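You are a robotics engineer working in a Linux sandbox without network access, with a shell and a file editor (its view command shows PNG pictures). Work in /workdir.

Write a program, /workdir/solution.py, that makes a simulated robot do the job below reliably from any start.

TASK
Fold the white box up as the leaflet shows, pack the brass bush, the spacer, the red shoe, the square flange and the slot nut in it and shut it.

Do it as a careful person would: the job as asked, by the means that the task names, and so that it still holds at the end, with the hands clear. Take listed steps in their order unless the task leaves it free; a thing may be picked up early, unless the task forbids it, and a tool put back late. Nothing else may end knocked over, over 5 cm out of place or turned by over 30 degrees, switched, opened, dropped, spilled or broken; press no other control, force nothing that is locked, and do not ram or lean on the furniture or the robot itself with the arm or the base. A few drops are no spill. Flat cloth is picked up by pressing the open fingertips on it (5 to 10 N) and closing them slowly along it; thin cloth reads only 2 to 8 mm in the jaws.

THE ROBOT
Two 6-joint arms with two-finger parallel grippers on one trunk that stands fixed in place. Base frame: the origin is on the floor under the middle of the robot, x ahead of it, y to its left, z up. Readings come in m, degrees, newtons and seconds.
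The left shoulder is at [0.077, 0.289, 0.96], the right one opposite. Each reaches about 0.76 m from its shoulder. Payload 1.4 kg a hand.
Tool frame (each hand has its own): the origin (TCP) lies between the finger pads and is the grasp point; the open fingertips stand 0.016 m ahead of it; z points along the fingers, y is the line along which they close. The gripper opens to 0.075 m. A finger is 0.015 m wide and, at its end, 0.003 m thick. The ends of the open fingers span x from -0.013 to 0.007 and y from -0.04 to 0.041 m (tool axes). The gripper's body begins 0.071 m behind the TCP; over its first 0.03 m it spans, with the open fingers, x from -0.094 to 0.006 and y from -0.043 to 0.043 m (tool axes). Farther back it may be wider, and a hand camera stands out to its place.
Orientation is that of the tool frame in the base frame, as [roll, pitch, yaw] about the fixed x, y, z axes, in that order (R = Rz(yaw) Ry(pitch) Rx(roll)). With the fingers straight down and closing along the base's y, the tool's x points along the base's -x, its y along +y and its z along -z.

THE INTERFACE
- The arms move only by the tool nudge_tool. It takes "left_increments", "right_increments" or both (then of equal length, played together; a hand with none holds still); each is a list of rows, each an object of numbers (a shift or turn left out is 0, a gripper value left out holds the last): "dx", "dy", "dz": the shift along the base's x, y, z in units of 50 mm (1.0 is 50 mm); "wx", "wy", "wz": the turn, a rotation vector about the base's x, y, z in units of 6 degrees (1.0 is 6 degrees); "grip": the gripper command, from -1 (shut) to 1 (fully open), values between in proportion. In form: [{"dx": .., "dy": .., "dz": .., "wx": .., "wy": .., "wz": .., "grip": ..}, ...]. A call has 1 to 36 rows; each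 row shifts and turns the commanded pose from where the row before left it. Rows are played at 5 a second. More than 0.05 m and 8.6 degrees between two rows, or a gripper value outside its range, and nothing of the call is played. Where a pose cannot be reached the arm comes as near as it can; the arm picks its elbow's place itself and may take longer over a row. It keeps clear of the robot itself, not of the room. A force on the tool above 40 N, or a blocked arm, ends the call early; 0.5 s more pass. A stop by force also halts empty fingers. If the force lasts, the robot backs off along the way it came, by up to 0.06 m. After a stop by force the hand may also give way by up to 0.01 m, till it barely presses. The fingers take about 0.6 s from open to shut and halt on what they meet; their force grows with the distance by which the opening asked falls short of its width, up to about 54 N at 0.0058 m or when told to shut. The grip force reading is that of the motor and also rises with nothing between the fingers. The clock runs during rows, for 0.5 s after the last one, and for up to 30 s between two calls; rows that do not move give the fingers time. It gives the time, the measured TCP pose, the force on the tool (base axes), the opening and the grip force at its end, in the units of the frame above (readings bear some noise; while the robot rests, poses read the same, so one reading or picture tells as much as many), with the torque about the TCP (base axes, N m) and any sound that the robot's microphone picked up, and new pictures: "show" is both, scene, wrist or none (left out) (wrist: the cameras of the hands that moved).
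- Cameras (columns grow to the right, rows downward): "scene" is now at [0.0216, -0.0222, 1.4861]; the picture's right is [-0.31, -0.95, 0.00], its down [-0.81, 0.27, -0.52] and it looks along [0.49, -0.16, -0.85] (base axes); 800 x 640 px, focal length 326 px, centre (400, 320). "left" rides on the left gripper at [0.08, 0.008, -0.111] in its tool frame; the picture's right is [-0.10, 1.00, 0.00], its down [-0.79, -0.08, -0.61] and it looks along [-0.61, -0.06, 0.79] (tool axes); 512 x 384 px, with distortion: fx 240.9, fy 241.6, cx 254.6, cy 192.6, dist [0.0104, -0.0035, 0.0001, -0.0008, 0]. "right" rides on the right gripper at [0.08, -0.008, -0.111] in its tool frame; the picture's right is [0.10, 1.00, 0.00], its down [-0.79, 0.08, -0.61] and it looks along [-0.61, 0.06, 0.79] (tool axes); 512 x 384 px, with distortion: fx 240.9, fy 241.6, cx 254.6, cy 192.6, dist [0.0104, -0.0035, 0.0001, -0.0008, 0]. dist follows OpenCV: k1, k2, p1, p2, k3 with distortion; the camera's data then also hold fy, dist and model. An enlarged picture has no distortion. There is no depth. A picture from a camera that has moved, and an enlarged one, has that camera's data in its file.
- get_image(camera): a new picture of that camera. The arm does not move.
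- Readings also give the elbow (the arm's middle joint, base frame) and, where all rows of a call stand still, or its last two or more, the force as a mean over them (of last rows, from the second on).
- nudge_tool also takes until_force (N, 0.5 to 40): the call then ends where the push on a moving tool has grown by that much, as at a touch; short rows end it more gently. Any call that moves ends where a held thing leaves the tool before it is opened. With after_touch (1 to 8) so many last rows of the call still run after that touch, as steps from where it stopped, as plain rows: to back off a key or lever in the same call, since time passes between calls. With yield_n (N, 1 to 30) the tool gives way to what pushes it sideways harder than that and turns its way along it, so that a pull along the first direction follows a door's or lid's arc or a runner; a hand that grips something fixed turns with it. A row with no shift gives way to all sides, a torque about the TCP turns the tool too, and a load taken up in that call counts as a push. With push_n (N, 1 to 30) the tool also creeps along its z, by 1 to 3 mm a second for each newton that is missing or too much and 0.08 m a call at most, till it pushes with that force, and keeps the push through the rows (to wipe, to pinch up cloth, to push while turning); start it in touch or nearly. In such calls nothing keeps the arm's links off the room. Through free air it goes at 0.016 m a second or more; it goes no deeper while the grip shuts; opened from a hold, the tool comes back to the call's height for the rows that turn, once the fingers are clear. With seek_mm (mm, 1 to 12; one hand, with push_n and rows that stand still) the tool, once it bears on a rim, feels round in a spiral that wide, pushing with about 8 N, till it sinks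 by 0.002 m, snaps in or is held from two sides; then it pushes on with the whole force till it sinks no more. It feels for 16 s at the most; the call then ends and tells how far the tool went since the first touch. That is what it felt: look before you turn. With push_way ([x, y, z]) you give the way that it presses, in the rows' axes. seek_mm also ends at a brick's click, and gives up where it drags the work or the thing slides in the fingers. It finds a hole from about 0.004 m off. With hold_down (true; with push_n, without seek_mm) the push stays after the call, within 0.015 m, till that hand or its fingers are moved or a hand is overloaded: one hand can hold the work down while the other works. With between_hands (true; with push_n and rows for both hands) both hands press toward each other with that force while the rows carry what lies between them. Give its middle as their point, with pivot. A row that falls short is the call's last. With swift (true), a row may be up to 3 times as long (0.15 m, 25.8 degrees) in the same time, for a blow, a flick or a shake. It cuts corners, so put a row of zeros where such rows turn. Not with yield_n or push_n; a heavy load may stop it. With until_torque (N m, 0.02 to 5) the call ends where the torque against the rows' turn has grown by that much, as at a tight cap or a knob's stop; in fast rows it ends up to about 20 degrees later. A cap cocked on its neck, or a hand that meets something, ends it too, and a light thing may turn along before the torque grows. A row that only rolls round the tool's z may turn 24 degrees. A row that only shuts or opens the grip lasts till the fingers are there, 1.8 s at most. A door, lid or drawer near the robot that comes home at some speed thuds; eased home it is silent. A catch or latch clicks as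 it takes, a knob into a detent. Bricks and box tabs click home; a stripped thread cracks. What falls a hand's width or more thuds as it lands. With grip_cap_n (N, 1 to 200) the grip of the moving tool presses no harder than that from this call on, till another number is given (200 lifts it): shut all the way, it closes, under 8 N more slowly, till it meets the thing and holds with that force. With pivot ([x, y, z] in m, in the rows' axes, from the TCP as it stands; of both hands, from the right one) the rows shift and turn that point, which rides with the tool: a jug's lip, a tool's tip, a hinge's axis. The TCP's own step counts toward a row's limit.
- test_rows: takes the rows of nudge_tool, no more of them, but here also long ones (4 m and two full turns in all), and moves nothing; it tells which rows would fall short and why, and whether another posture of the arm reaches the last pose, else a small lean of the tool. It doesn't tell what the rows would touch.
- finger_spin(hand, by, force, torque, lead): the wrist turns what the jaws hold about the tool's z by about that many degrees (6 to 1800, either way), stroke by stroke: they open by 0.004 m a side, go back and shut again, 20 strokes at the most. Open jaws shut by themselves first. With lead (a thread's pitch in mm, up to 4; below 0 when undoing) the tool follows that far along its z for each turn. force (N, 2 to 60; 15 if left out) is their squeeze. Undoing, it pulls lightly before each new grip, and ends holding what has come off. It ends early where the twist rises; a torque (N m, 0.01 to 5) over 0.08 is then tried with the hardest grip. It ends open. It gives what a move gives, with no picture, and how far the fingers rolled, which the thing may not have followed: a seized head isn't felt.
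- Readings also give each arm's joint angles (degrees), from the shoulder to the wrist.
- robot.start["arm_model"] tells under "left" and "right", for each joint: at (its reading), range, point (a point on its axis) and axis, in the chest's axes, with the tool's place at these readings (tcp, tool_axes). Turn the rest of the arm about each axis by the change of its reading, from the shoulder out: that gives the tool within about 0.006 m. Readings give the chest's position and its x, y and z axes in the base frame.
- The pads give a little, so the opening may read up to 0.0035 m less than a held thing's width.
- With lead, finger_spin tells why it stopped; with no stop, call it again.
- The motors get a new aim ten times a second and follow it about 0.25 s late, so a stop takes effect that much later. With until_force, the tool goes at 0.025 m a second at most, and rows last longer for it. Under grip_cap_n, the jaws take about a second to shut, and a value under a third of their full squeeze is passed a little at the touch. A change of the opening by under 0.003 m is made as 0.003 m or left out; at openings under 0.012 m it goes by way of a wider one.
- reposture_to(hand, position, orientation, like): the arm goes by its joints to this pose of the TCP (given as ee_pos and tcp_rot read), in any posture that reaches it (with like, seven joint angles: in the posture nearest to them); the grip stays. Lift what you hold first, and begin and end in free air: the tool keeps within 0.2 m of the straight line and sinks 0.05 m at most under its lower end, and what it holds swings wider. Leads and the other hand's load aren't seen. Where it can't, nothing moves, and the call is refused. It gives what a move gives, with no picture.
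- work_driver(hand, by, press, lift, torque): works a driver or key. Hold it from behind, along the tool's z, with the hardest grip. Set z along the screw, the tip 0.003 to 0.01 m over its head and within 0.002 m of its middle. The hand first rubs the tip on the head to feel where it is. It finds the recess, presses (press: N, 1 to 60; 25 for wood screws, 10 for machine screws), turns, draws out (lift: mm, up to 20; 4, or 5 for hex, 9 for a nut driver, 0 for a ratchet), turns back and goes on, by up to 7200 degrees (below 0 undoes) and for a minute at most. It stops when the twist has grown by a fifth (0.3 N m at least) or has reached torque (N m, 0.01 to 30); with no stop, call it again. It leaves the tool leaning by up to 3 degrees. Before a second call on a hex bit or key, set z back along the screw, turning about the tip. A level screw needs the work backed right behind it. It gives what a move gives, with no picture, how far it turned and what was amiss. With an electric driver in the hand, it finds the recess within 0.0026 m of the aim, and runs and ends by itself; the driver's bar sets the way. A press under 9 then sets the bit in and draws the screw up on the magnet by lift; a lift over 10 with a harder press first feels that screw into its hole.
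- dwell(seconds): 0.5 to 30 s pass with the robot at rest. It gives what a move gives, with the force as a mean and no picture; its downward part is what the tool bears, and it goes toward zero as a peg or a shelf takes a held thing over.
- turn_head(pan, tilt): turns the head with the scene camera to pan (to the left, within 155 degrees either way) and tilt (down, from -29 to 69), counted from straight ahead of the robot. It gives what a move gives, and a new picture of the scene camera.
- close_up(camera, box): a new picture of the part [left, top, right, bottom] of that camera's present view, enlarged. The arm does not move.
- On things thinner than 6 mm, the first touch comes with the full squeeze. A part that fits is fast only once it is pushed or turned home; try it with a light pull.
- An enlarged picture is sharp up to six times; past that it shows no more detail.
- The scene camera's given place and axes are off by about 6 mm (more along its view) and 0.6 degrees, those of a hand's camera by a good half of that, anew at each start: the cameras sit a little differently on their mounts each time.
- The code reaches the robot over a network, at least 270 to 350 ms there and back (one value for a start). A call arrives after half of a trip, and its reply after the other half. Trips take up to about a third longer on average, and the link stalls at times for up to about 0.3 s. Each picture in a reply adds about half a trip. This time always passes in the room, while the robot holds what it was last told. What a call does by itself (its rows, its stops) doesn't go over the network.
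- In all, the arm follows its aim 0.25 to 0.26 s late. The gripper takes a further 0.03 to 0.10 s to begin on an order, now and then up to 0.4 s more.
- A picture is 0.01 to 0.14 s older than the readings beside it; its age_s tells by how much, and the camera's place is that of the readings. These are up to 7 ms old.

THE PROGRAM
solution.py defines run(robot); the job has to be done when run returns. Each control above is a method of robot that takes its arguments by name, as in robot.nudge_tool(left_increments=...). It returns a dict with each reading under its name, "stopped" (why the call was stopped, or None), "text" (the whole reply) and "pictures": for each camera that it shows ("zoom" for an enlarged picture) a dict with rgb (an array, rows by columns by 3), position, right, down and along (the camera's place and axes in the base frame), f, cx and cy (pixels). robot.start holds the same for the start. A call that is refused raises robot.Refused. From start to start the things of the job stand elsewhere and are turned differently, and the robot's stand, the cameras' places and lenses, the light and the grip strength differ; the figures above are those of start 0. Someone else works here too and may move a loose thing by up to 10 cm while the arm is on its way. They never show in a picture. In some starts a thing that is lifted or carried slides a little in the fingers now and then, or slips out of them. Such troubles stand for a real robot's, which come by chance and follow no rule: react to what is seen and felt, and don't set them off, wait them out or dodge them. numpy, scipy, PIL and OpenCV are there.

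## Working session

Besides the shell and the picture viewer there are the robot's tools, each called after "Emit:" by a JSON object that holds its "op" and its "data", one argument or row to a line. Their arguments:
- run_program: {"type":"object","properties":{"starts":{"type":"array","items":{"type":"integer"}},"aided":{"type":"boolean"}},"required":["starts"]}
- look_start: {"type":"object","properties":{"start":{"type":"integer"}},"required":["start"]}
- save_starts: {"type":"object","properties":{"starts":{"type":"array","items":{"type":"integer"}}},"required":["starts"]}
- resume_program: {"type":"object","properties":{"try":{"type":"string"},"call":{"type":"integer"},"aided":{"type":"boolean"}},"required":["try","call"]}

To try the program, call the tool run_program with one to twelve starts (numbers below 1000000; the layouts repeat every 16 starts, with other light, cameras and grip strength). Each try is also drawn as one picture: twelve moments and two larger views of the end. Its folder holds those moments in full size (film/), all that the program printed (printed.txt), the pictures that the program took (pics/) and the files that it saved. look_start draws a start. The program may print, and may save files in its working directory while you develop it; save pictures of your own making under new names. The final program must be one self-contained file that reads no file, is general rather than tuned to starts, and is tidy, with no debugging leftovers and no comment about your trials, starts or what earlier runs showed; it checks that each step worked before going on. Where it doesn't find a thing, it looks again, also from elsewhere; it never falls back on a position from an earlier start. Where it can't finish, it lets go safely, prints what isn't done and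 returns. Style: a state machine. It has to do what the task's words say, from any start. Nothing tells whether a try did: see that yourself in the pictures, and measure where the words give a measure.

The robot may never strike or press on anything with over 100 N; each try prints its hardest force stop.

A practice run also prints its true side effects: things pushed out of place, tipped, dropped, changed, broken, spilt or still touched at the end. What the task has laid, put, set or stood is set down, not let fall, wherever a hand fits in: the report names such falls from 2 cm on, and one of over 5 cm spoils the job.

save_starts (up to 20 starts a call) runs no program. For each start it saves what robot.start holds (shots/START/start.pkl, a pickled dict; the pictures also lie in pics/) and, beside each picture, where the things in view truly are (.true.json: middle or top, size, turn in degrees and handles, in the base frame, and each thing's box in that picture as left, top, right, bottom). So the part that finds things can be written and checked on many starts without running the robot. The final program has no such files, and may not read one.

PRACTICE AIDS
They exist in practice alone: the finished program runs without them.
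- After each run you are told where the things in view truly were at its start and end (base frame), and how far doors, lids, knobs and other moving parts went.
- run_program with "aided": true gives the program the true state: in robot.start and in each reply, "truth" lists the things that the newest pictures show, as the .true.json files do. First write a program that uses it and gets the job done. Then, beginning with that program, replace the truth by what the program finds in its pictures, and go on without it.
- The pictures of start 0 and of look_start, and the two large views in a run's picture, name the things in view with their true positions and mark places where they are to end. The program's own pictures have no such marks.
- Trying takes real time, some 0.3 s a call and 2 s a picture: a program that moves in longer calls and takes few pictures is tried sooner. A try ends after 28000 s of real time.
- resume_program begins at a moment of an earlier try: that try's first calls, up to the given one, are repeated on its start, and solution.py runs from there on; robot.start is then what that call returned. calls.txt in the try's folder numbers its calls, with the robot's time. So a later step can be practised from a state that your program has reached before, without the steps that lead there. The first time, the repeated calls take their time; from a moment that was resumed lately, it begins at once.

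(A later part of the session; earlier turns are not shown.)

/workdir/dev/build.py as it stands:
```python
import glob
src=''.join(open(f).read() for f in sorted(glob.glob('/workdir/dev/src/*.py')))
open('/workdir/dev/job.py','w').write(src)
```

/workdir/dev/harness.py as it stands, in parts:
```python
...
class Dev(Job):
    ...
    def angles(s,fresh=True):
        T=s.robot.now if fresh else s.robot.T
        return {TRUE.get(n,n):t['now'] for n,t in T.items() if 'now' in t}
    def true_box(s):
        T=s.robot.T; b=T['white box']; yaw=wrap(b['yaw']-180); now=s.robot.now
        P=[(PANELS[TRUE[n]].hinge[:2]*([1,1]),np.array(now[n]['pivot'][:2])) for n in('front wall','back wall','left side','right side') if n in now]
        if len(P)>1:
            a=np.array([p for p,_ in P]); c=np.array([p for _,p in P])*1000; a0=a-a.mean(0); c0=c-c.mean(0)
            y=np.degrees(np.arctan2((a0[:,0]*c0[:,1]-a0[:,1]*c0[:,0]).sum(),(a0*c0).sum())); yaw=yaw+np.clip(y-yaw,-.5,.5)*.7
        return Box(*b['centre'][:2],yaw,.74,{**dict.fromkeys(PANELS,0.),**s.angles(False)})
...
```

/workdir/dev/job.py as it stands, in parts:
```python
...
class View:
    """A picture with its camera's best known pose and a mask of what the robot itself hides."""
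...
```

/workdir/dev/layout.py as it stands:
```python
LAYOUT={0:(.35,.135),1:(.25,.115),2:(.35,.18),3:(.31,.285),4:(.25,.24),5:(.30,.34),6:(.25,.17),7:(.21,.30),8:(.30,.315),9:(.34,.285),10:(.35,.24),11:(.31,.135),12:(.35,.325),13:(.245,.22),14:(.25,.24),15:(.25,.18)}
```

Emit:
{"op": "run_program", "data": {
  "starts": [16,17,18,19,20,21,22,23],
  "aided": true
}}

```text
start 16: the program ran to its end; ended at 8 s after 6 calls; force stops 0; side effects: none; picture: runs/115_start16/film.png
truly, at the start (base frame, m): white box middle [0.467, -0.279, 0.741], turned 169.0 degrees; brass bush middle [0.462, -0.057, 0.75], turned -96.0 degrees; white box inside top [0.466, -0.281, 0.743], turned 169.0 degrees; spacer middle [0.469, 0.146, 0.748], turned -168.0 degrees; red shoe middle [0.529, -0.047, 0.749], turned -159.0 degrees; square flange middle [0.462, 0.038, 0.748], turned -134.0 degrees; slot nut middle [0.66, 0.035, 0.75], turned -171.0 degrees; white box right side middle [0.357, -0.258, 0.741], turned to -0.0 degrees (shut 90.0, open 0.0); white box right front ear middle [0.378, -0.153, 0.741], turned to -0.0 degrees (shut 90.0, open 0.0); white box right back ear middle [0.338, -0.362, 0.741], turned to 0.0 degrees (shut 90.0, open 0.0); white box front wall middle [0.486, -0.175, 0.741], turned to -0.0 degrees (shut 90.0, open 0.0); white box wall top middle [0.492, -0.147, 0.741], turned to -0.0 degrees (shut 90.0, open 0.0); white box back wall middle [0.447, -0.384, 0.741], turned to -0.0 degrees (shut 90.0, open 0.0); black collet nut middle [0.439, 0.429, 0.752], turned 0.0 degrees; white box inner wall middle [0.497, -0.12, 0.741], turned to -0.0 degrees (shut 90.0, open 0.0); black collet nut middle [0.439, 0.344, 0.752],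 turned 0.0 degrees
truly, at the end (base frame, m): white box middle [0.467, -0.279, 0.741], turned 169.0 degrees; brass bush middle [0.462, -0.057, 0.75], turned -96.0 degrees; white box inside top [0.466, -0.281, 0.743], turned 169.0 degrees; spacer middle [0.469, 0.146, 0.748], turned -168.0 degrees; red shoe middle [0.529, -0.047, 0.749], turned -159.0 degrees; square flange middle [0.462, 0.038, 0.748], turned -134.0 degrees; slot nut middle [0.66, 0.035, 0.75], turned -171.0 degrees; white box right lid wing middle [0.328, -0.467, 0.741], turned to 0.0 degrees (shut 90.0, open 0.0); white box right back ear middle [0.338, -0.362, 0.741], turned to 0.0 degrees (shut 90.0, open 0.0); white box lid middle [0.428, -0.483, 0.741], turned to -0.0 degrees (shut 90.0, open 0.0); white box lid flap middle [0.41, -0.577, 0.741], turned to 0.0 degrees (shut 90.0, open 0.0); black collet nut middle [0.439, 0.429, 0.752], turned 0.0 degrees; white box back wall middle [0.447, -0.384, 0.741], turned to -0.0 degrees (shut 90.0, open 0.0); yellow marker ring middle [0.439, 0.649, 0.747], turned 0.0 degrees; black collet nut middle [0.439, 0.344, 0.752], turned 0.0 degrees; white box right side middle [0.357, -0.258, 0.741], turned to -0.0 degrees (shut 90.0, open 0.0)
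truly, parts that move: white box right side turns from 90 (shut) to 0 (open) degrees: -0 at the start, -0 to -0 on the way, -0 at the end; white box right front ear turns from 90 (shut) to 0 (open) degrees: -0 at the start, -0 to -0 on the way, -0 at the end; white box right back ear turns from 90 (shut) to 0 (open) degrees: 0 at the start, 0 to 0 on the way, 0 at the end; white box front wall turns from 90 (shut) to 0 (open) degrees: -0 at the start, -0 to -0 on the way, -0 at the end; white box wall top turns from 90 (shut) to 0 (open) degrees: -0 at the start, -0 to -0 on the way, -0 at the end; white box back wall turns from 90 (shut) to 0 (open) degrees: -0 at the start, -0 to -0 on the way, -0 at the end; white box inner wall turns from 90 (shut) to 0 (open) degrees: -0 at the start, -0 to -0 on the way, -0 at the end; white box right lid wing turns from 90 (shut) to 0 (open) degrees: 0 at the start, 0 to 0 on the way, 0 at the end

start 17: the program ran to its end; ended at 8 s after 6 calls; force stops 0; side effects: none; picture: runs/115_start17/film.png
truly, at the start (base frame, m): white box middle [0.419, -0.306, 0.741], turned 168.0 degrees; brass bush middle [0.586, -0.112, 0.75], turned -172.0 degrees; white box inside top [0.419, -0.308, 0.743], turned 168.0 degrees; spacer middle [0.608, 0.077, 0.748], turned -112.0 degrees; red shoe middle [0.462, 0.112, 0.749], turned -104.0 degrees; square flange middle [0.448, -0.062, 0.748], turned -89.0 degrees; slot nut middle [0.492, 0.02, 0.75], turned 65.0 degrees; white box right side middle [0.31, -0.283, 0.741], turned to 0.0 degrees (shut 90.0, open 0.0); white box right front ear middle [0.333, -0.178, 0.741], turned to -0.0 degrees (shut 90.0, open 0.0); black collet nut middle [0.339, 0.429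, 0.752], turned 0.0 degrees; white box front wall middle [0.441, -0.202, 0.741], turned to -0.0 degrees (shut 90.0, open 0.0); black collet nut middle [0.339, 0.344, 0.752], turned 0.0 degrees; white box wall top middle [0.447, -0.175, 0.741], turned to -0.0 degrees (shut 90.0, open 0.0); white box right back ear middle [0.288, -0.386, 0.741], turned to 0.0 degrees (shut 90.0, open 0.0); white box inner wall middle [0.453, -0.148, 0.741], turned to 0.0 degrees (shut 90.0, open 0.0); white box back wall middle [0.397, -0.41, 0.741], turned to -0.0 degrees (shut 90.0, open 0.0)
truly, at the end (base frame, m): white box middle [0.419, -0.306, 0.741], turned 168.0 degrees; brass bush middle [0.586, -0.112, 0.75], turned -172.0 degrees; white box inside top [0.419, -0.308, 0.743], turned 168.0 degrees; spacer middle [0.608, 0.077, 0.748], turned -112.0 degrees; red shoe middle [0.462, 0.112, 0.749], turned -104.0 degrees; square flange middle [0.448, -0.062, 0.748], turned -89.0 degrees; slot nut middle [0.492, 0.02, 0.75], turned 65.0 degrees; white box right lid wing middle [0.276, -0.491, 0.741], turned to 0.0 degrees (shut 90.0, open 0.0); black collet nut middle [0.339, 0.429, 0.752], turned 0.0 degrees; white box lid middle [0.376, -0.509, 0.741], turned to 0.0 degrees (shut 90.0, open 0.0); white box right back ear middle [0.288, -0.386, 0.741], turned to 0.0 degrees (shut 90.0, open 0.0); white box lid flap middle [0.356, -0.603, 0.741], turned to 0.0 degrees (shut 90.0, open 0.0); black collet nut middle [0.339, 0.344, 0.752], turned 0.0 degrees; yellow marker ring middle [0.339, 0.649, 0.747], turned 0.0 degrees; white box back wall middle [0.397, -0.41, 0.741], turned to -0.0 degrees (shut 90.0, open 0.0); white box left lid wing middle [0.474, -0.533, 0.741],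 turned to 0.0 degrees (shut 90.0, open 0.0)
truly, parts that move: white box right side turns from 90 (shut) to 0 (open) degrees: 0 at the start, 0 to 0 on the way, 0 at the end; white box right front ear turns from 90 (shut) to 0 (open) degrees: -0 at the start, -0 to -0 on the way, -0 at the end; white box front wall turns from 90 (shut) to 0 (open) degrees: -0 at the start, -0 to -0 on the way, -0 at the end; white box wall top turns from 90 (shut) to 0 (open) degrees: -0 at the start, -0 to -0 on the way, -0 at the end; white box right back ear turns from 90 (shut) to 0 (open) degrees: 0 at the start, 0 to 0 on the way, 0 at the end; white box inner wall turns from 90 (shut) to 0 (open) degrees: 0 at the start, 0 to 0 on the way, 0 at the end; white box back wall turns from 90 (shut) to 0 (open) degrees: -0 at the start, -0 to -0 on the way, -0 at the end; white box left side turns from 90 (shut) to 0 (open) degrees: 0 at the start, 0 to 0 on the way, 0 at the end

start 18: the program ran to its end; ended at 10 s after 6 calls; force stops 0; side effects: none; picture: runs/115_start18/film.png
truly, at the start (base frame, m): white box middle [0.48, -0.227, 0.741], turned 163.0 degrees; brass bush middle [0.42, 0.001, 0.75], turned -83.0 degrees; white box inside top [0.48, -0.229, 0.743], turned 163.0 degrees; spacer middle [0.606, 0.035, 0.748], turned -110.0 degrees; red shoe middle [0.412, 0.094, 0.749], turned -44.0 degrees; square flange middle [0.504, 0.055, 0.748], turned -112.0 degrees; slot nut middle [0.493, 0.175, 0.75], turned 100.0 degrees; white box right side middle [0.374, -0.194, 0.741], turned to -0.0 degrees (shut 90.0, open 0.0); white box right front ear middle [0.406, -0.091, 0.741], turned to -0.0 degrees (shut 90.0, open 0.0); white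 box right back ear middle [0.343, -0.295, 0.741], turned to 0.0 degrees (shut 90.0, open 0.0); black collet nut middle [0.439, 0.479, 0.752], turned 0.0 degrees; white box front wall middle [0.512, -0.126, 0.741], turned to -0.0 degrees (shut 90.0, open 0.0); black collet nut middle [0.439, 0.394, 0.752], turned 0.0 degrees; white box wall top middle [0.52, -0.099, 0.741], turned to -0.0 degrees (shut 90.0, open 0.0); white box back wall middle [0.449, -0.329, 0.741], turned to -0.0 degrees (shut 90.0, open 0.0); white box inner wall middle [0.529, -0.073, 0.741], turned to -0.0 degrees (shut 90.0, open 0.0)
truly, at the end (base frame, m): white box middle [0.48, -0.227, 0.741], turned 163.0 degrees; brass bush middle [0.42, 0.001, 0.75], turned -83.0 degrees; white box inside top [0.48, -0.229, 0.743], turned 163.0 degrees; spacer middle [0.606, 0.035, 0.748], turned -110.0 degrees; red shoe middle [0.412, 0.094, 0.749], turned -44.0 degrees; square flange middle [0.504, 0.055, 0.748], turned -112.0 degrees; slot nut middle [0.493, 0.175, 0.75], turned 100.0 degrees; white box right lid wing middle [0.321, -0.398, 0.741], turned to 0.0 degrees (shut 90.0, open 0.0); white box lid flap middle [0.39, -0.517, 0.741], turned to 0.0 degrees (shut 90.0, open 0.0); black collet nut middle [0.439, 0.479, 0.752], turned 0.0 degrees; white box lid middle [0.419, -0.425, 0.741], turned to -0.0 degrees (shut 90.0, open 0.0); black collet nut middle [0.439, 0.394, 0.752], turned 0.0 degrees; white box right back ear middle [0.343, -0.295, 0.741], turned to 0.0 degrees (shut 90.0, open 0.0); white box back wall middle [0.449, -0.329, 0.741], turned to -0.0 degrees (shut 90.0, open 0.0); white box left lid wing middle [0.514, -0.458, 0.741], turned to 0.0 degrees (shut 90.0, open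 0.0); yellow marker ring middle [0.439, 0.699, 0.747], turned 0.0 degrees
truly, parts that move: white box right side turns from 90 (shut) to 0 (open) degrees: -0 at the start, -0 to -0 on the way, -0 at the end; white box right front ear turns from 90 (shut) to 0 (open) degrees: -0 at the start, -0 to -0 on the way, -0 at the end; white box right back ear turns from 90 (shut) to 0 (open) degrees: 0 at the start, 0 to 0 on the way, 0 at the end; white box front wall turns from 90 (shut) to 0 (open) degrees: -0 at the start, -0 to -0 on the way, -0 at the end; white box wall top turns from 90 (shut) to 0 (open) degrees: -0 at the start, -0 to -0 on the way, -0 at the end; white box back wall turns from 90 (shut) to 0 (open) degrees: -0 at the start, -0 to -0 on the way, -0 at the end; white box inner wall turns from 90 (shut) to 0 (open) degrees: -0 at the start, -0 to -0 on the way, -0 at the end; white box right lid wing turns from 90 (shut) to 0 (open) degrees: 0 at the start, 0 to 0 on the way, 0 at the end

start 19: the program ran to its end; ended at 10 s after 6 calls; force stops 0; side effects: none; picture: runs/115_start19/film.png
truly, at the start (base frame, m): white box middle [0.422, -0.192, 0.741], turned 167.0 degrees; brass bush middle [0.39, 0.074, 0.75], turned 48.0 degrees; white box inside top [0.421, -0.194, 0.743], turned 167.0 degrees; spacer middle [0.535, 0.168, 0.748], turned 74.0 degrees; red shoe middle [0.613, 0.077, 0.749], turned -42.0 degrees; square flange middle [0.483, 0.081, 0.748], turned -87.0 degrees; slot nut middle [0.67, 0.15, 0.75], turned 127.0 degrees; black collet nut middle [0.389, 0.494, 0.752], turned 0.0 degrees; white box right side middle [0.314, -0.167, 0.741], turned to -0.0 degrees (shut 90.0, open 0.0);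 black collet nut middle [0.389, 0.579, 0.752], turned 0.0 degrees; black collet nut middle [0.389, 0.409, 0.752], turned 0.0 degrees; white box right back ear middle [0.29, -0.27, 0.741], turned to 0.0 degrees (shut 90.0, open 0.0); white box right front ear middle [0.338, -0.062, 0.741], turned to -0.0 degrees (shut 90.0, open 0.0); white box back wall middle [0.398, -0.296, 0.741], turned to -0.0 degrees (shut 90.0, open 0.0); white box front wall middle [0.446, -0.089, 0.741], turned to -0.0 degrees (shut 90.0, open 0.0); white box wall top middle [0.452, -0.062, 0.741], turned to -0.0 degrees (shut 90.0, open 0.0)
truly, at the end (base frame, m): white box middle [0.422, -0.192, 0.741], turned 167.0 degrees; brass bush middle [0.39, 0.074, 0.75], turned 48.0 degrees; white box inside top [0.421, -0.194, 0.743], turned 167.0 degrees; spacer middle [0.535, 0.168, 0.748], turned 74.0 degrees; red shoe middle [0.613, 0.077, 0.749], turned -42.0 degrees; square flange middle [0.483, 0.081, 0.748], turned -87.0 degrees; slot nut middle [0.67, 0.15, 0.75], turned 127.0 degrees; white box lid flap middle [0.353, -0.488, 0.741], turned to 0.0 degrees (shut 90.0, open 0.0); black collet nut middle [0.389, 0.494, 0.752], turned 0.0 degrees; white box right lid wing middle [0.276, -0.374, 0.741], turned to 0.0 degrees (shut 90.0, open 0.0); black collet nut middle [0.389, 0.409, 0.752], turned 0.0 degrees; black collet nut middle [0.389, 0.579, 0.752], turned 0.0 degrees; white box lid middle [0.375, -0.394, 0.741], turned to -0.0 degrees (shut 90.0, open 0.0); white box right back ear middle [0.29, -0.27, 0.741], turned to 0.0 degrees (shut 90.0, open 0.0); white box left lid wing middle [0.472, -0.42, 0.741], turned to 0.0 degrees (shut 90.0, open 0.0); spring collet middle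 [0.509, 0.464, 0.762], turned 0.0 degrees
truly, parts that move: white box right side turns from 90 (shut) to 0 (open) degrees: -0 at the start, -0 to -0 on the way, -0 at the end; white box right back ear turns from 90 (shut) to 0 (open) degrees: 0 at the start, 0 to 0 on the way, 0 at the end; white box right front ear turns from 90 (shut) to 0 (open) degrees: -0 at the start, -0 to -0 on the way, -0 at the end; white box back wall turns from 90 (shut) to 0 (open) degrees: -0 at the start, -0 to -0 on the way, -0 at the end; white box front wall turns from 90 (shut) to 0 (open) degrees: -0 at the start, -0 to -0 on the way, -0 at the end; white box wall top turns from 90 (shut) to 0 (open) degrees: -0 at the start, -0 to -0 on the way, -0 at the end; white box inner wall turns from 90 (shut) to 0 (open) degrees: -0 at the start, -0 to -0 on the way, -0 at the end; white box left side turns from 90 (shut) to 0 (open) degrees: 0 at the start, 0 to 0 on the way, 0 at the end

start 20: the program ran to its end; ended at 9 s after 6 calls; force stops 0; side effects: none; picture: runs/115_start20/film.png
truly, at the start (base frame, m): white box middle [0.4, -0.234, 0.741], turned 169.0 degrees; brass bush middle [0.293, 0.005, 0.75], turned -76.0 degrees; white box inside top [0.4, -0.236, 0.743], turned 169.0 degrees; spacer middle [0.512, 0.018, 0.748], turned 39.0 degrees; red shoe middle [0.334, 0.157, 0.749], turned -148.0 degrees; square flange middle [0.425, 0.105, 0.748], turned -87.0 degrees; slot nut middle [0.512, 0.094, 0.75], turned -40.0 degrees; white box right side middle [0.291, -0.212, 0.741], turned to 0.0 degrees (shut 90.0, open 0.0); white box right front ear middle [0.312, -0.107, 0.741], turned to -0.0 degrees (shut 90.0, open 0.0); white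 box front wall middle [0.421, -0.13, 0.741], turned to -0.0 degrees (shut 90.0, open 0.0); white box wall top middle [0.426, -0.103, 0.741], turned to -0.0 degrees (shut 90.0, open 0.0); black collet nut middle [0.339, 0.444, 0.752], turned 0.0 degrees; white box inner wall middle [0.432, -0.076, 0.741], turned to 0.0 degrees (shut 90.0, open 0.0); black collet nut middle [0.339, 0.529, 0.752], turned 0.0 degrees; black collet nut middle [0.339, 0.359, 0.752], turned 0.0 degrees; white box right back ear middle [0.271, -0.316, 0.741], turned to 0.0 degrees (shut 90.0, open 0.0)
truly, at the end (base frame, m): white box middle [0.4, -0.234, 0.741], turned 169.0 degrees; brass bush middle [0.293, 0.005, 0.75], turned -76.0 degrees; white box inside top [0.4, -0.236, 0.743], turned 169.0 degrees; spacer middle [0.512, 0.018, 0.748], turned 39.0 degrees; red shoe middle [0.334, 0.157, 0.749], turned -148.0 degrees; square flange middle [0.425, 0.105, 0.748], turned -87.0 degrees; slot nut middle [0.512, 0.094, 0.75], turned -40.0 degrees; black collet nut middle [0.339, 0.529, 0.752], turned 0.0 degrees; black collet nut middle [0.339, 0.444, 0.752], turned 0.0 degrees; white box right lid wing middle [0.26, -0.421, 0.741], turned to 0.0 degrees (shut 90.0, open 0.0); white box lid flap middle [0.341, -0.532, 0.741], turned to 0.0 degrees (shut 90.0, open 0.0); white box lid middle [0.36, -0.437, 0.741], turned to 0.0 degrees (shut 90.0, open 0.0); black collet nut middle [0.339, 0.359, 0.752], turned 0.0 degrees; white box right back ear middle [0.271, -0.316, 0.741], turned to 0.0 degrees (shut 90.0, open 0.0); spring collet middle [0.459, 0.414, 0.762], turned 0.0 degrees; white box left lid wing middle [0.458, -0.46, 0.741], turned to 0.0 degrees (shut 90.0, open 0.0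)
truly, parts that move: white box right side turns from 90 (shut) to 0 (open) degrees: 0 at the start, 0 to 0 on the way, 0 at the end; white box right front ear turns from 90 (shut) to 0 (open) degrees: -0 at the start, -0 to -0 on the way, -0 at the end; white box front wall turns from 90 (shut) to 0 (open) degrees: -0 at the start, -0 to -0 on the way, -0 at the end; white box wall top turns from 90 (shut) to 0 (open) degrees: -0 at the start, -0 to -0 on the way, -0 at the end; white box inner wall turns from 90 (shut) to 0 (open) degrees: 0 at the start, 0 to 0 on the way, 0 at the end; white box right back ear turns from 90 (shut) to 0 (open) degrees: 0 at the start, 0 to 0 on the way, 0 at the end; white box back wall turns from 90 (shut) to 0 (open) degrees: -0 at the start, -0 to -0 on the way, -0 at the end; white box left side turns from 90 (shut) to 0 (open) degrees: 0 at the start, 0 to 0 on the way, 0 at the end

start 21: the program ran to its end; ended at 12 s after 6 calls; force stops 0; side effects: none; picture: runs/115_start21/film.png
truly, at the start (base frame, m): white box middle [0.479, -0.129, 0.741], turned -172.0 degrees; brass bush middle [0.66, 0.283, 0.75], turned -89.0 degrees; white box inside top [0.479, -0.131, 0.743], turned -172.0 degrees; spacer middle [0.411, 0.156, 0.748], turned 34.0 degrees; red shoe middle [0.475, 0.128, 0.749], turned 84.0 degrees; square flange middle [0.404, 0.271, 0.748], turned -79.0 degrees; slot nut middle [0.573, 0.164, 0.75], turned -4.0 degrees; white box right front ear middle [0.354, -0.038, 0.741], turned to -0.0 degrees (shut 90.0, open 0.0); white box right side middle [0.369, -0.144, 0.741], turned to 0.0 degrees (shut 90.0, open 0.0); white box front wall middle [0.464, -0.024, 0.741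], turned to -0.0 degrees (shut 90.0, open 0.0); white box wall top middle [0.46, 0.004, 0.741], turned to -0.0 degrees (shut 90.0, open 0.0); white box inner wall middle [0.457, 0.031, 0.741], turned to 0.0 degrees (shut 90.0, open 0.0); white box right back ear middle [0.384, -0.249, 0.741], turned to 0.0 degrees (shut 90.0, open 0.0); white box back wall middle [0.494, -0.234, 0.741], turned to -0.0 degrees (shut 90.0, open 0.0); spring collet middle [0.509, 0.404, 0.762], turned 0.0 degrees; white box left front ear middle [0.574, -0.007, 0.741], turned to -0.0 degrees (shut 90.0, open 0.0)
truly, at the end (base frame, m): white box middle [0.479, -0.129, 0.741], turned -172.0 degrees; brass bush middle [0.66, 0.283, 0.75], turned -89.0 degrees; white box inside top [0.479, -0.131, 0.743], turned -172.0 degrees; spacer middle [0.411, 0.156, 0.748], turned 34.0 degrees; red shoe middle [0.475, 0.128, 0.749], turned 84.0 degrees; square flange middle [0.404, 0.271, 0.748], turned -79.0 degrees; slot nut middle [0.573, 0.164, 0.75], turned -4.0 degrees; black collet nut middle [0.389, 0.459, 0.752], turned 0.0 degrees; black collet nut middle [0.389, 0.544, 0.752], turned 0.0 degrees; black collet nut middle [0.389, 0.629, 0.752], turned 0.0 degrees; white box right lid wing middle [0.408, -0.351, 0.741], turned to 0.0 degrees (shut 90.0, open 0.0); spring collet middle [0.509, 0.459, 0.762], turned 0.0 degrees; spring collet middle [0.509, 0.514, 0.762], turned 0.0 degrees; spring collet middle [0.509, 0.404, 0.762], turned 0.0 degrees; collet stand middle [0.509, 0.459, 0.748], turned -90.0 degrees; white box lid flap middle [0.521, -0.43, 0.741], turned to 0.0 degrees (shut 90.0, open 0.0)
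truly, parts that move: white box right front ear turns from 90 (shut) to 0 (open) degrees: -0 at the start, -0 to -0 on the way, -0 at the end; white box right side turns from 90 (shut) to 0 (open) degrees: 0 at the start, 0 to 0 on the way, 0 at the end; white box front wall turns from 90 (shut) to 0 (open) degrees: -0 at the start, -0 to -0 on the way, -0 at the end; white box wall top turns from 90 (shut) to 0 (open) degrees: -0 at the start, -0 to -0 on the way, -0 at the end; white box inner wall turns from 90 (shut) to 0 (open) degrees: 0 at the start, 0 to 0 on the way, 0 at the end; white box right back ear turns from 90 (shut) to 0 (open) degrees: 0 at the start, 0 to 0 on the way, 0 at the end; white box back wall turns from 90 (shut) to 0 (open) degrees: -0 at the start, -0 to -0 on the way, -0 at the end; white box left front ear turns from 90 (shut) to 0 (open) degrees: -0 at the start, -0 to -0 on the way, -0 at the end

start 22: the program ran to its end; ended at 10 s after 6 calls; force stops 0; side effects: none; picture: runs/115_start22/film.png
truly, at the start (base frame, m): white box middle [0.412, -0.195, 0.742], turned 163.0 degrees; brass bush middle [0.505, 0.029, 0.75], turned -16.0 degrees; white box inside top [0.411, -0.196, 0.743], turned 163.0 degrees; spacer middle [0.567, 0.123, 0.748], turned 50.0 degrees; red shoe middle [0.521, -0.039, 0.752], turned 9.0 degrees; square flange middle [0.466, 0.123, 0.748], turned -84.0 degrees; slot nut middle [0.365, -0.013, 0.752], turned -46.0 degrees; black collet nut middle [0.339, 0.479, 0.752], turned 0.0 degrees; black collet nut middle [0.339, 0.394, 0.752], turned 0.0 degrees; white box right side middle [0.305, -0.163, 0.742], turned to 0.0 degrees (shut 90.0, open 0.0); spring collet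 middle [0.459, 0.364, 0.762], turned 0.0 degrees; white box right front ear middle [0.336, -0.06, 0.742], turned to -0.0 degrees (shut 90.0, open 0.0); yellow marker ring middle [0.339, 0.699, 0.747], turned 0.0 degrees; black collet nut middle [0.339, 0.309, 0.752], turned 0.0 degrees; white box front wall middle [0.442, -0.093, 0.741], turned to -0.0 degrees (shut 90.0, open 0.0); white box right back ear middle [0.275, -0.264, 0.741], turned to 0.0 degrees (shut 90.0, open 0.0)
truly, at the end (base frame, m): white box middle [0.412, -0.195, 0.742], turned 163.0 degrees; brass bush middle [0.505, 0.029, 0.75], turned -16.0 degrees; white box inside top [0.411, -0.196, 0.743], turned 163.0 degrees; spacer middle [0.567, 0.123, 0.748], turned 50.0 degrees; red shoe middle [0.521, -0.039, 0.752], turned 9.0 degrees; square flange middle [0.466, 0.123, 0.748], turned -84.0 degrees; slot nut middle [0.365, -0.013, 0.752], turned -46.0 degrees; black collet nut middle [0.339, 0.479, 0.752], turned 0.0 degrees; white box lid flap middle [0.324, -0.486, 0.741], turned to 0.0 degrees (shut 90.0, open 0.0); black collet nut middle [0.339, 0.394, 0.752], turned 0.0 degrees; white box right lid wing middle [0.254, -0.367, 0.741], turned to 0.0 degrees (shut 90.0, open 0.0); white box lid middle [0.352, -0.393, 0.741], turned to 0.0 degrees (shut 90.0, open 0.0); black collet nut middle [0.339, 0.309, 0.752], turned 0.0 degrees; white box left lid wing middle [0.448, -0.425, 0.741], turned to 0.0 degrees (shut 90.0, open 0.0); spring collet middle [0.459, 0.364, 0.762], turned 0.0 degrees; yellow marker ring middle [0.339, 0.699, 0.747], turned 0.0 degrees
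truly, parts that move: white box right side turns from 90 (shut) to 0 (open) degrees: 0 at the start, 0 to 0 on the way, 0 at the end; white box right front ear turns from 90 (shut) to 0 (open) degrees: -0 at the start, -0 to -0 on the way, -0 at the end; white box front wall turns from 90 (shut) to 0 (open) degrees: -0 at the start, -0 to -0 on the way, -0 at the end; white box right back ear turns from 90 (shut) to 0 (open) degrees: 0 at the start, 0 to 0 on the way, 0 at the end; white box wall top turns from 90 (shut) to 0 (open) degrees: -0 at the start, -0 to -0 on the way, -0 at the end; white box inner wall turns from 90 (shut) to 0 (open) degrees: 0 at the start, 0 to 0 on the way, 0 at the end; white box back wall turns from 90 (shut) to 0 (open) degrees: 0 at the start, 0 to 0 on the way, 0 at the end; white box lid flap turns from 90 (shut) to 0 (open) degrees: 0 at the start, 0 to 0 on the way, 0 at the end

start 23: the program ran to its end; ended at 13 s after 6 calls; force stops 0; side effects: none; picture: runs/115_start23/film.png
truly, at the start (base frame, m): white box middle [0.342, -0.155, 0.741], turned -166.0 degrees; brass bush middle [0.438, 0.231, 0.75], turned -85.0 degrees; white box inside top [0.343, -0.157, 0.743], turned -166.0 degrees; spacer middle [0.276, 0.083, 0.748], turned -139.0 degrees; red shoe middle [0.55, 0.161, 0.749], turned -103.0 degrees; square flange middle [0.328, 0.235, 0.748], turned -97.0 degrees; slot nut middle [0.357, 0.159, 0.75], turned -176.0 degrees; white box front wall middle [0.317, -0.052, 0.741], turned to -0.0 degrees (shut 90.0, open 0.0); white box wall top middle [0.311, -0.025, 0.741], turned to -0.0 degrees (shut 90.0, open 0.0); white box right front ear middle [0.209, -0.077, 0.741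], turned to -0.0 degrees (shut 90.0, open 0.0); white box inner wall middle [0.304, 0.002, 0.741], turned to 0.0 degrees (shut 90.0, open 0.0); white box right side middle [0.234, -0.181, 0.741], turned to 0.0 degrees (shut 90.0, open 0.0); white box left front ear middle [0.425, -0.025, 0.741], turned to -0.0 degrees (shut 90.0, open 0.0); spring collet middle [0.409, 0.404, 0.762], turned 0.0 degrees; white box left side middle [0.45, -0.129, 0.741], turned to 0.0 degrees (shut 90.0, open 0.0); twist drill middle [0.509, 0.404, 0.802], turned 0.0 degrees
truly, at the end (base frame, m): white box middle [0.342, -0.155, 0.741], turned -166.0 degrees; brass bush middle [0.438, 0.231, 0.75], turned -85.0 degrees; white box inside top [0.343, -0.157, 0.743], turned -166.0 degrees; spacer middle [0.276, 0.083, 0.748], turned -139.0 degrees; red shoe middle [0.55, 0.161, 0.749], turned -103.0 degrees; square flange middle [0.328, 0.235, 0.748], turned -97.0 degrees; slot nut middle [0.357, 0.159, 0.75], turned -176.0 degrees; black collet nut middle [0.289, 0.459, 0.752], turned 0.0 degrees; black collet nut middle [0.289, 0.544, 0.752], turned 0.0 degrees; spring collet middle [0.409, 0.514, 0.762], turned 0.0 degrees; spring collet middle [0.409, 0.459, 0.762], turned 0.0 degrees; black collet nut middle [0.289, 0.629, 0.752], turned 0.0 degrees; white box right lid wing middle [0.294, -0.383, 0.741], turned to 0.0 degrees (shut 90.0, open 0.0); spring collet middle [0.409, 0.404, 0.762], turned 0.0 degrees; collet stand middle [0.409, 0.459, 0.748], turned -90.0 degrees; white box lid flap middle [0.413, -0.45, 0.741], turned to 0.0 degrees (shut 90.0, open 0.0)
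truly, parts that move: white box front wall turns from 90 (shut) to 0 (open) degrees: -0 at the start, -0 to -0 on the way, -0 at the end; white box wall top turns from 90 (shut) to 0 (open) degrees: -0 at the start, -0 to -0 on the way, -0 at the end; white box right front ear turns from 90 (shut) to 0 (open) degrees: -0 at the start, -0 to -0 on the way, -0 at the end; white box inner wall turns from 90 (shut) to 0 (open) degrees: 0 at the start, 0 to 0 on the way, 0 at the end; white box right side turns from 90 (shut) to 0 (open) degrees: 0 at the start, 0 to 0 on the way, 0 at the end; white box left front ear turns from 90 (shut) to 0 (open) degrees: -0 at the start, -0 to -0 on the way, -0 at the end; white box left side turns from 90 (shut) to 0 (open) degrees: 0 at the start, 0 to 0 on the way, 0 at the end; white box right lid wing turns from 90 (shut) to 0 (open) degrees: 0 at the start, 0 to 0 on the way, 0 at the end
```

```bash
cd /workdir; cat > dev/data.py <<'E'
import sys,pickle,glob,os,time
sys.path.insert(0,'/workdir/dev')
import harness
from harness import *
def load(run): return pickle.load(open(f'/workdir/runs/{run}/shots.pkl','rb'))
def view(s):
    v=View(s['cam'],[]); v.hidden=s['hidden']; return v
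class Fake: pass
def truth(s):
    d=Dev.__new__(Dev); d.robot=Fake(); d.robot.T=s['T']; d.robot.now={k:s['T'][k] for k in s['now']}
    b=d.true_box(); b.fresh=set(d.angles()); return b
def sheet(ims,cols,w,name='l'):
    ims=[cv2.resize(i,(w,int(w*.78)),interpolation=cv2.INTER_AREA) for i in ims]
    while len(ims)%cols: ims.append(ims[0]*0)
    cv2.imwrite(f'/workdir/tmp/{name}.png',np.vstack([np.hstack(ims[i:i+cols]) for i in range(0,len(ims),cols)])[...,::-1])
E
cd dev; python3 - <<'E'
from data import *
ims=[]
for r in ('115_start16','115_start22','115_start21'):
    ims+=[s['cam']['rgb'] for s in load(r)]
print([i.shape for i in ims[:3]])
sheet(ims,3,640)
E
```

```text
[(640, 800, 3), (640, 800, 3), (640, 800, 3)]
```

View /workdir/tmp/l.png

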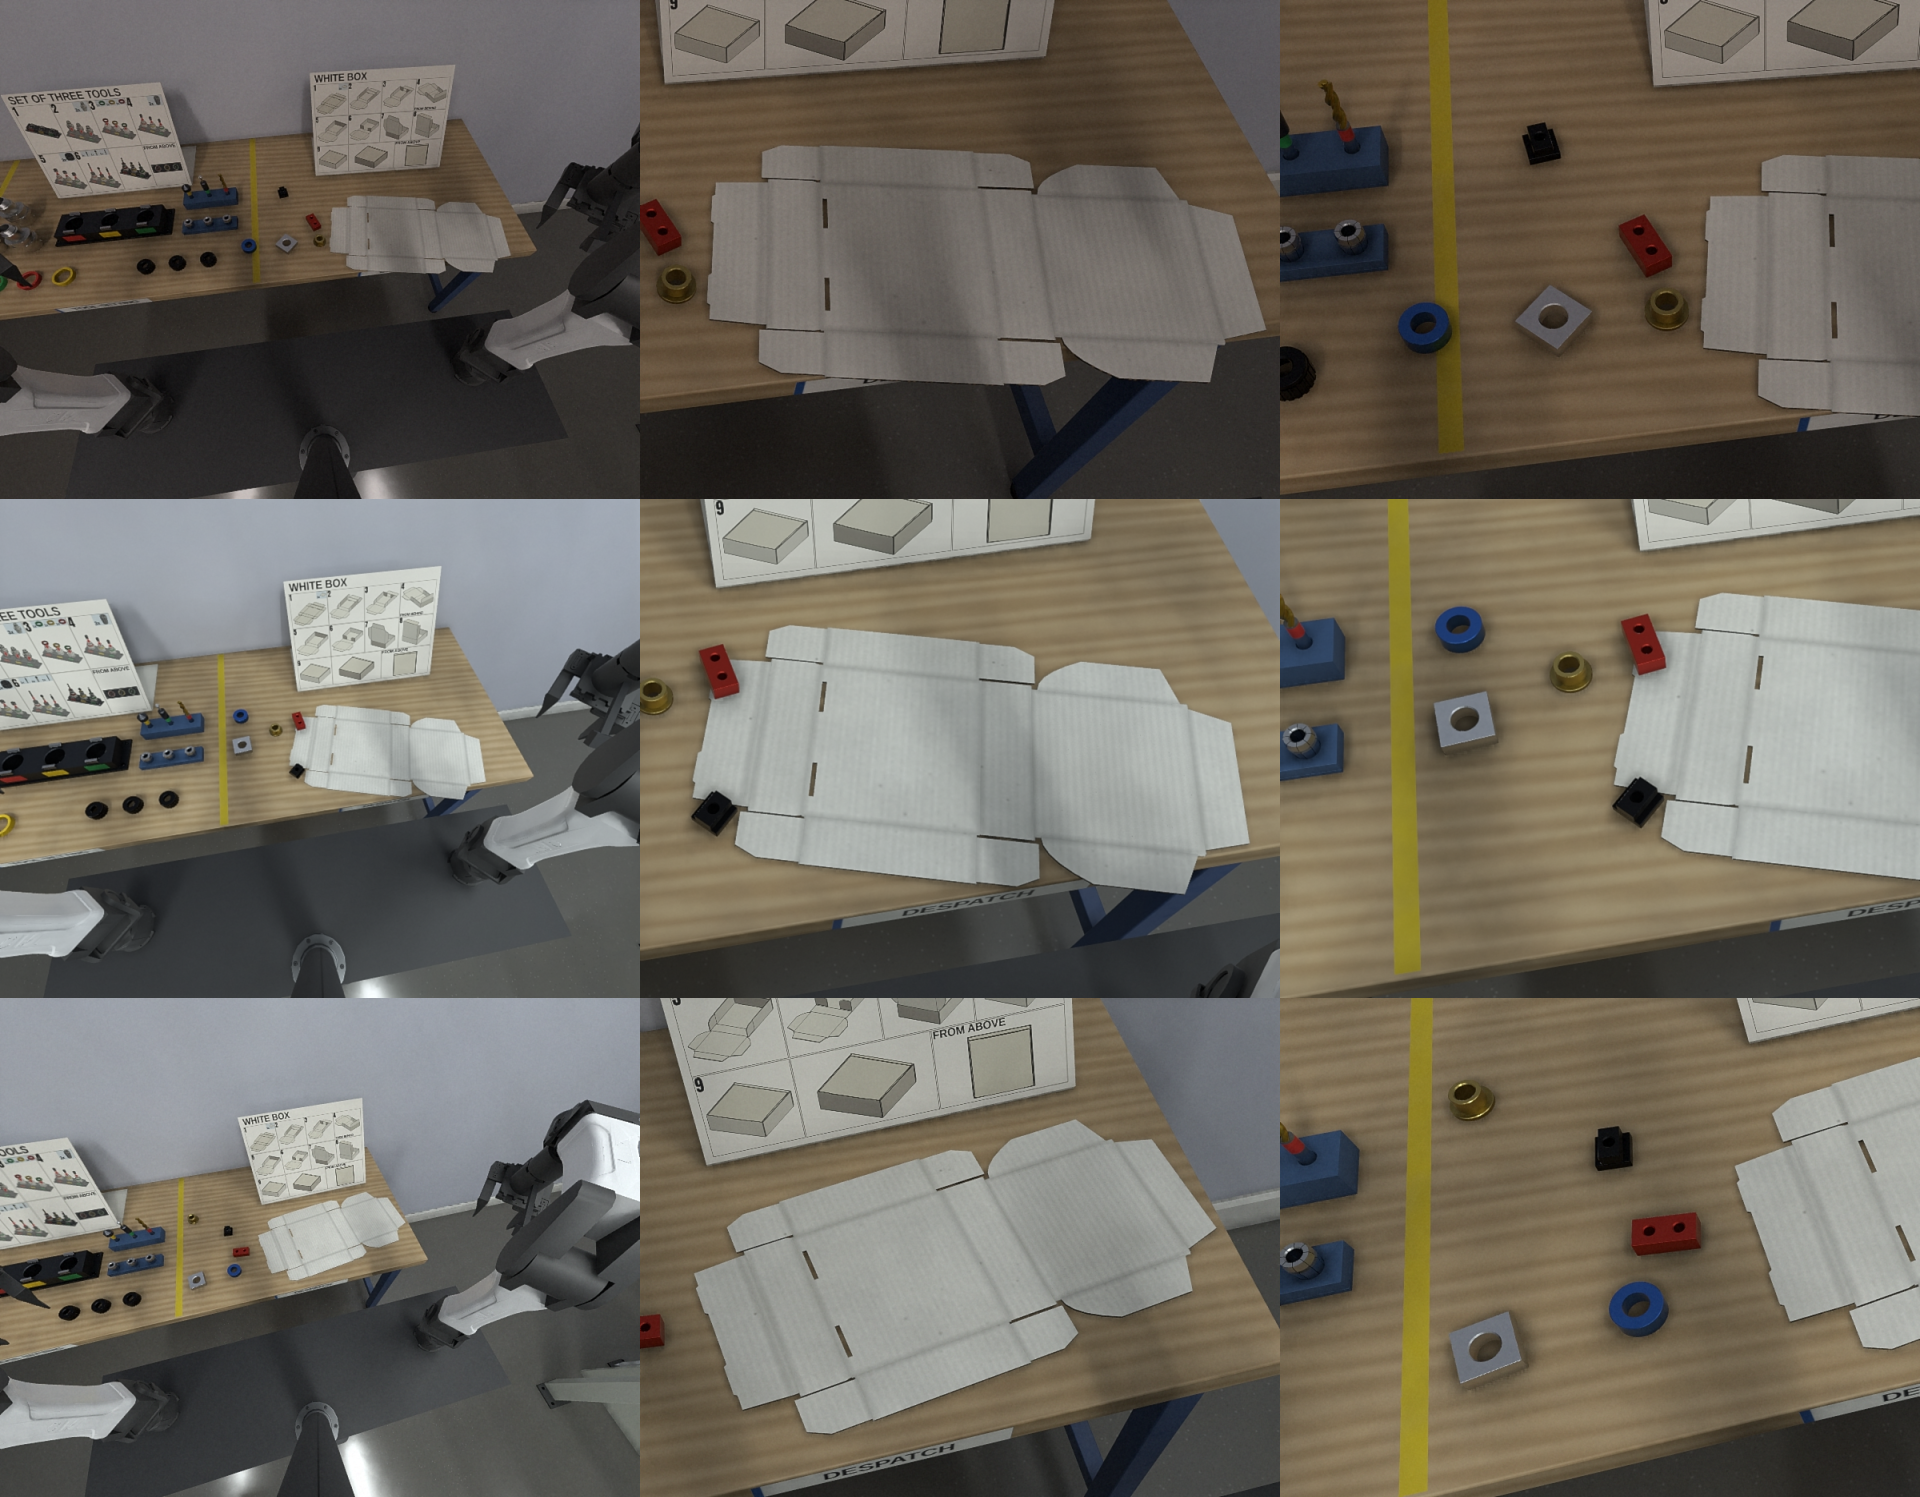

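```bash
cd /workdir/dev; python3 - <<'E'
from data import *
S=[s for r in ('094_start1','100_start1','108_start1','114_start1','081_start12','082_start12') for s in load(r) if s['kind']=='scene']
print([(i,s['n']) for i,s in enumerate(S)])
pick=[11,12,13,14,19,21,22,25,32,41,42,43]
sheet([S[i]['cam']['rgb'][80:560,90:710] for i in pick if i<len(S)],4,480)
E
```

```text
[(0, 4), (1, 19), (2, 33), (3, 47), (4, 61), (5, 75), (6, 83), (7, 96), (8, 124), (9, 176), (10, 189), (11, 212), (12, 205), (13, 229), (14, 320), (15, 336), (16, 353), (17, 367), (18, 384), (19, 282), (20, 312), (21, 306), (22, 340), (23, 379), (24, 418), (25, 447), (26, 461), (27, 475), (28, 488), (29, 502), (30, 516), (31, 531), (32, 544), (33, 415), (34, 425), (35, 439), (36, 453), (37, 467), (38, 481), (39, 495), (40, 509), (41, 522), (42, 530), (43, 541), (44, 554)]
```

View /workdir/tmp/l.png

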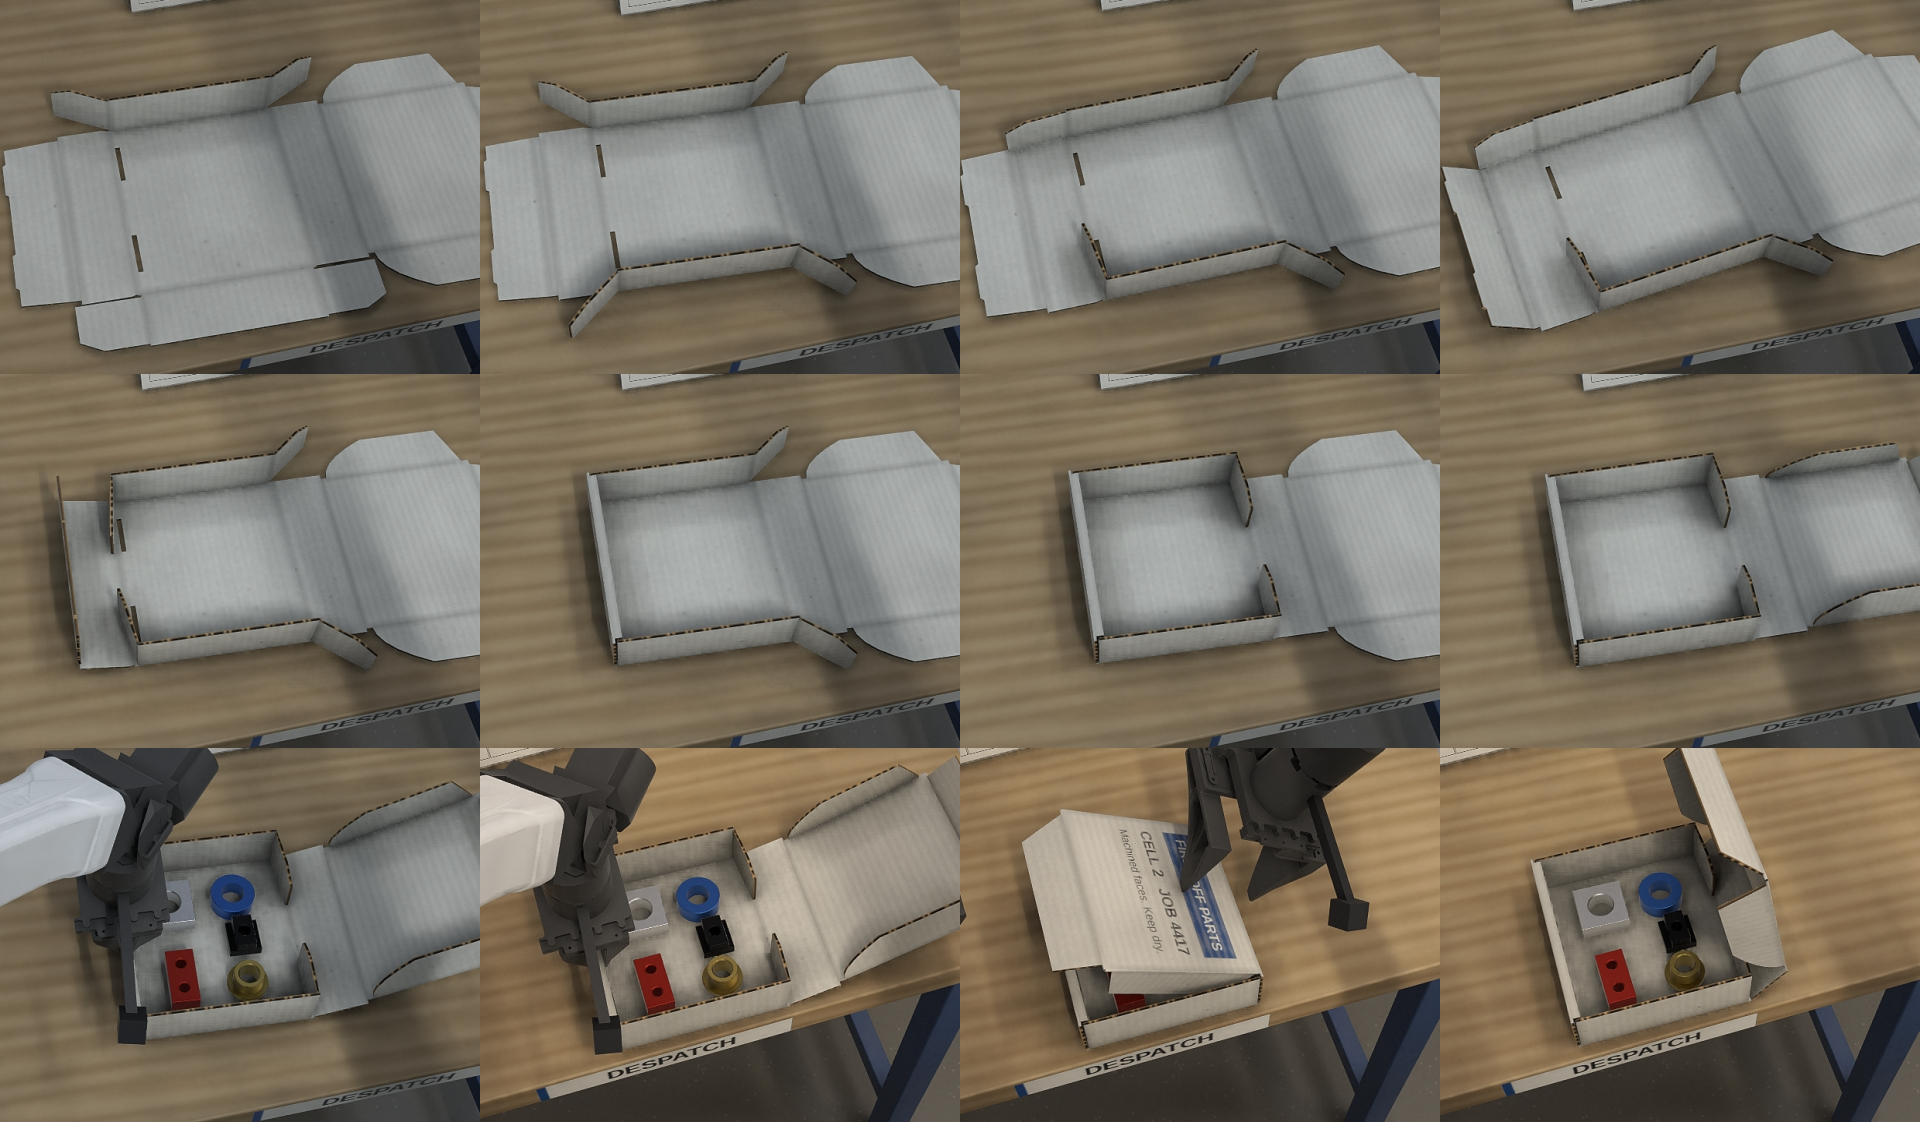

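```bash
cd /workdir/dev; python3 - <<'E'
from data import *
S=[s for r in ('094_start1','100_start1','108_start1','114_start1') for s in load(r) if s['kind'] not in('scene','parts')]
print([(i,s['kind'][0],s['n']) for i,s in enumerate(S)])
pick=[0,1,3,6,7,8,9,12,15,18,19,20,37,39,40,42,43,62,63,64,70,71,72,73,76,80,84,87,89,92]
ims=[]
for i in pick:
    im=S[i]['cam']['rgb'].copy(); cv2.putText(im,f"{i} {S[i]['kind']}",(5,30),0,1,(255,255,0),2); ims.append(im)
sheet(ims,6,320)
E
```

```text
[(0, 's', 22), (1, 's', 24), (2, 's', 36), (3, 's', 38), (4, 's', 50), (5, 's', 52), (6, 'b', 64), (7, 'b', 66), (8, 'l', 86), (9, 'l', 127), (10, 'r', 130), (11, 'r', 136), (12, 'r', 142), (13, 'r', 149), (14, 'r', 156), (15, 'r', 163), (16, 'r', 165), (17, 'l', 179), (18, 'l', 192), (19, 'r', 195), (20, 'r', 201), (21, 'l', 215), (22, 'r', 218), (23, 'r', 127), (24, 'r', 134), (25, 'r', 142), (26, 'r', 149), (27, 'r', 151), (28, 'r', 158), (29, 'r', 165), (30, 'r', 172), (31, 'l', 175), (32, 'r', 178), (33, 'r', 185), (34, 'r', 192), (35, 'r', 194), (36, 'r', 201), (37, 'r', 208), (38, 'l', 211), (39, 'l', 219), (40, 'r', 232), (41, 'l', 235), (42, 'l', 243), (43, 'l', 250), (44, 'l', 257), (45, 'l', 259), (46, 'l', 266), (47, 'l', 273), (48, 'l', 280), (49, 'l', 287), (50, 'l', 294), (51, 'l', 301), (52, 'l', 308), (53, 'r', 323), (54, 'l', 326), (55, 'r', 339), (56, 'l', 342), (57, 'l', 349), (58, 'r', 356), (59, 'l', 359), (60, 'r', 370), (61, 'l', 373), (62, 'r', 234), (63, 'l', 237), (64, 'l', 244), (65, 'r', 285), (66, 'l', 288), (67, 'l', 315), (68, 'r', 319), (69, 'r', 328), (70, 'l', 309), (71, 'r', 313), (72, 'r', 322), (73, 'r', 343), (74, 'r', 351), (75, 'r', 359), (76, 'r', 367), (77, 'r', 377), (78, 'r', 382), (79, 'r', 389), (80, 'r', 397), (81, 'r', 405), (82, 'r',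 416), (83, 'r', 421), (84, 'r', 429), (85, 'r', 437), (86, 'r', 445), (87, 's', 450), (88, 's', 452), (89, 's', 464), (90, 's', 466), (91, 's', 478), (92, 's', 480), (93, 's', 491), (94, 's', 493), (95, 'b', 505), (96, 'b', 507), (97, 'r', 520), (98, 'r', 522), (99, 'l', 534), (100, 'r', 538)]
```

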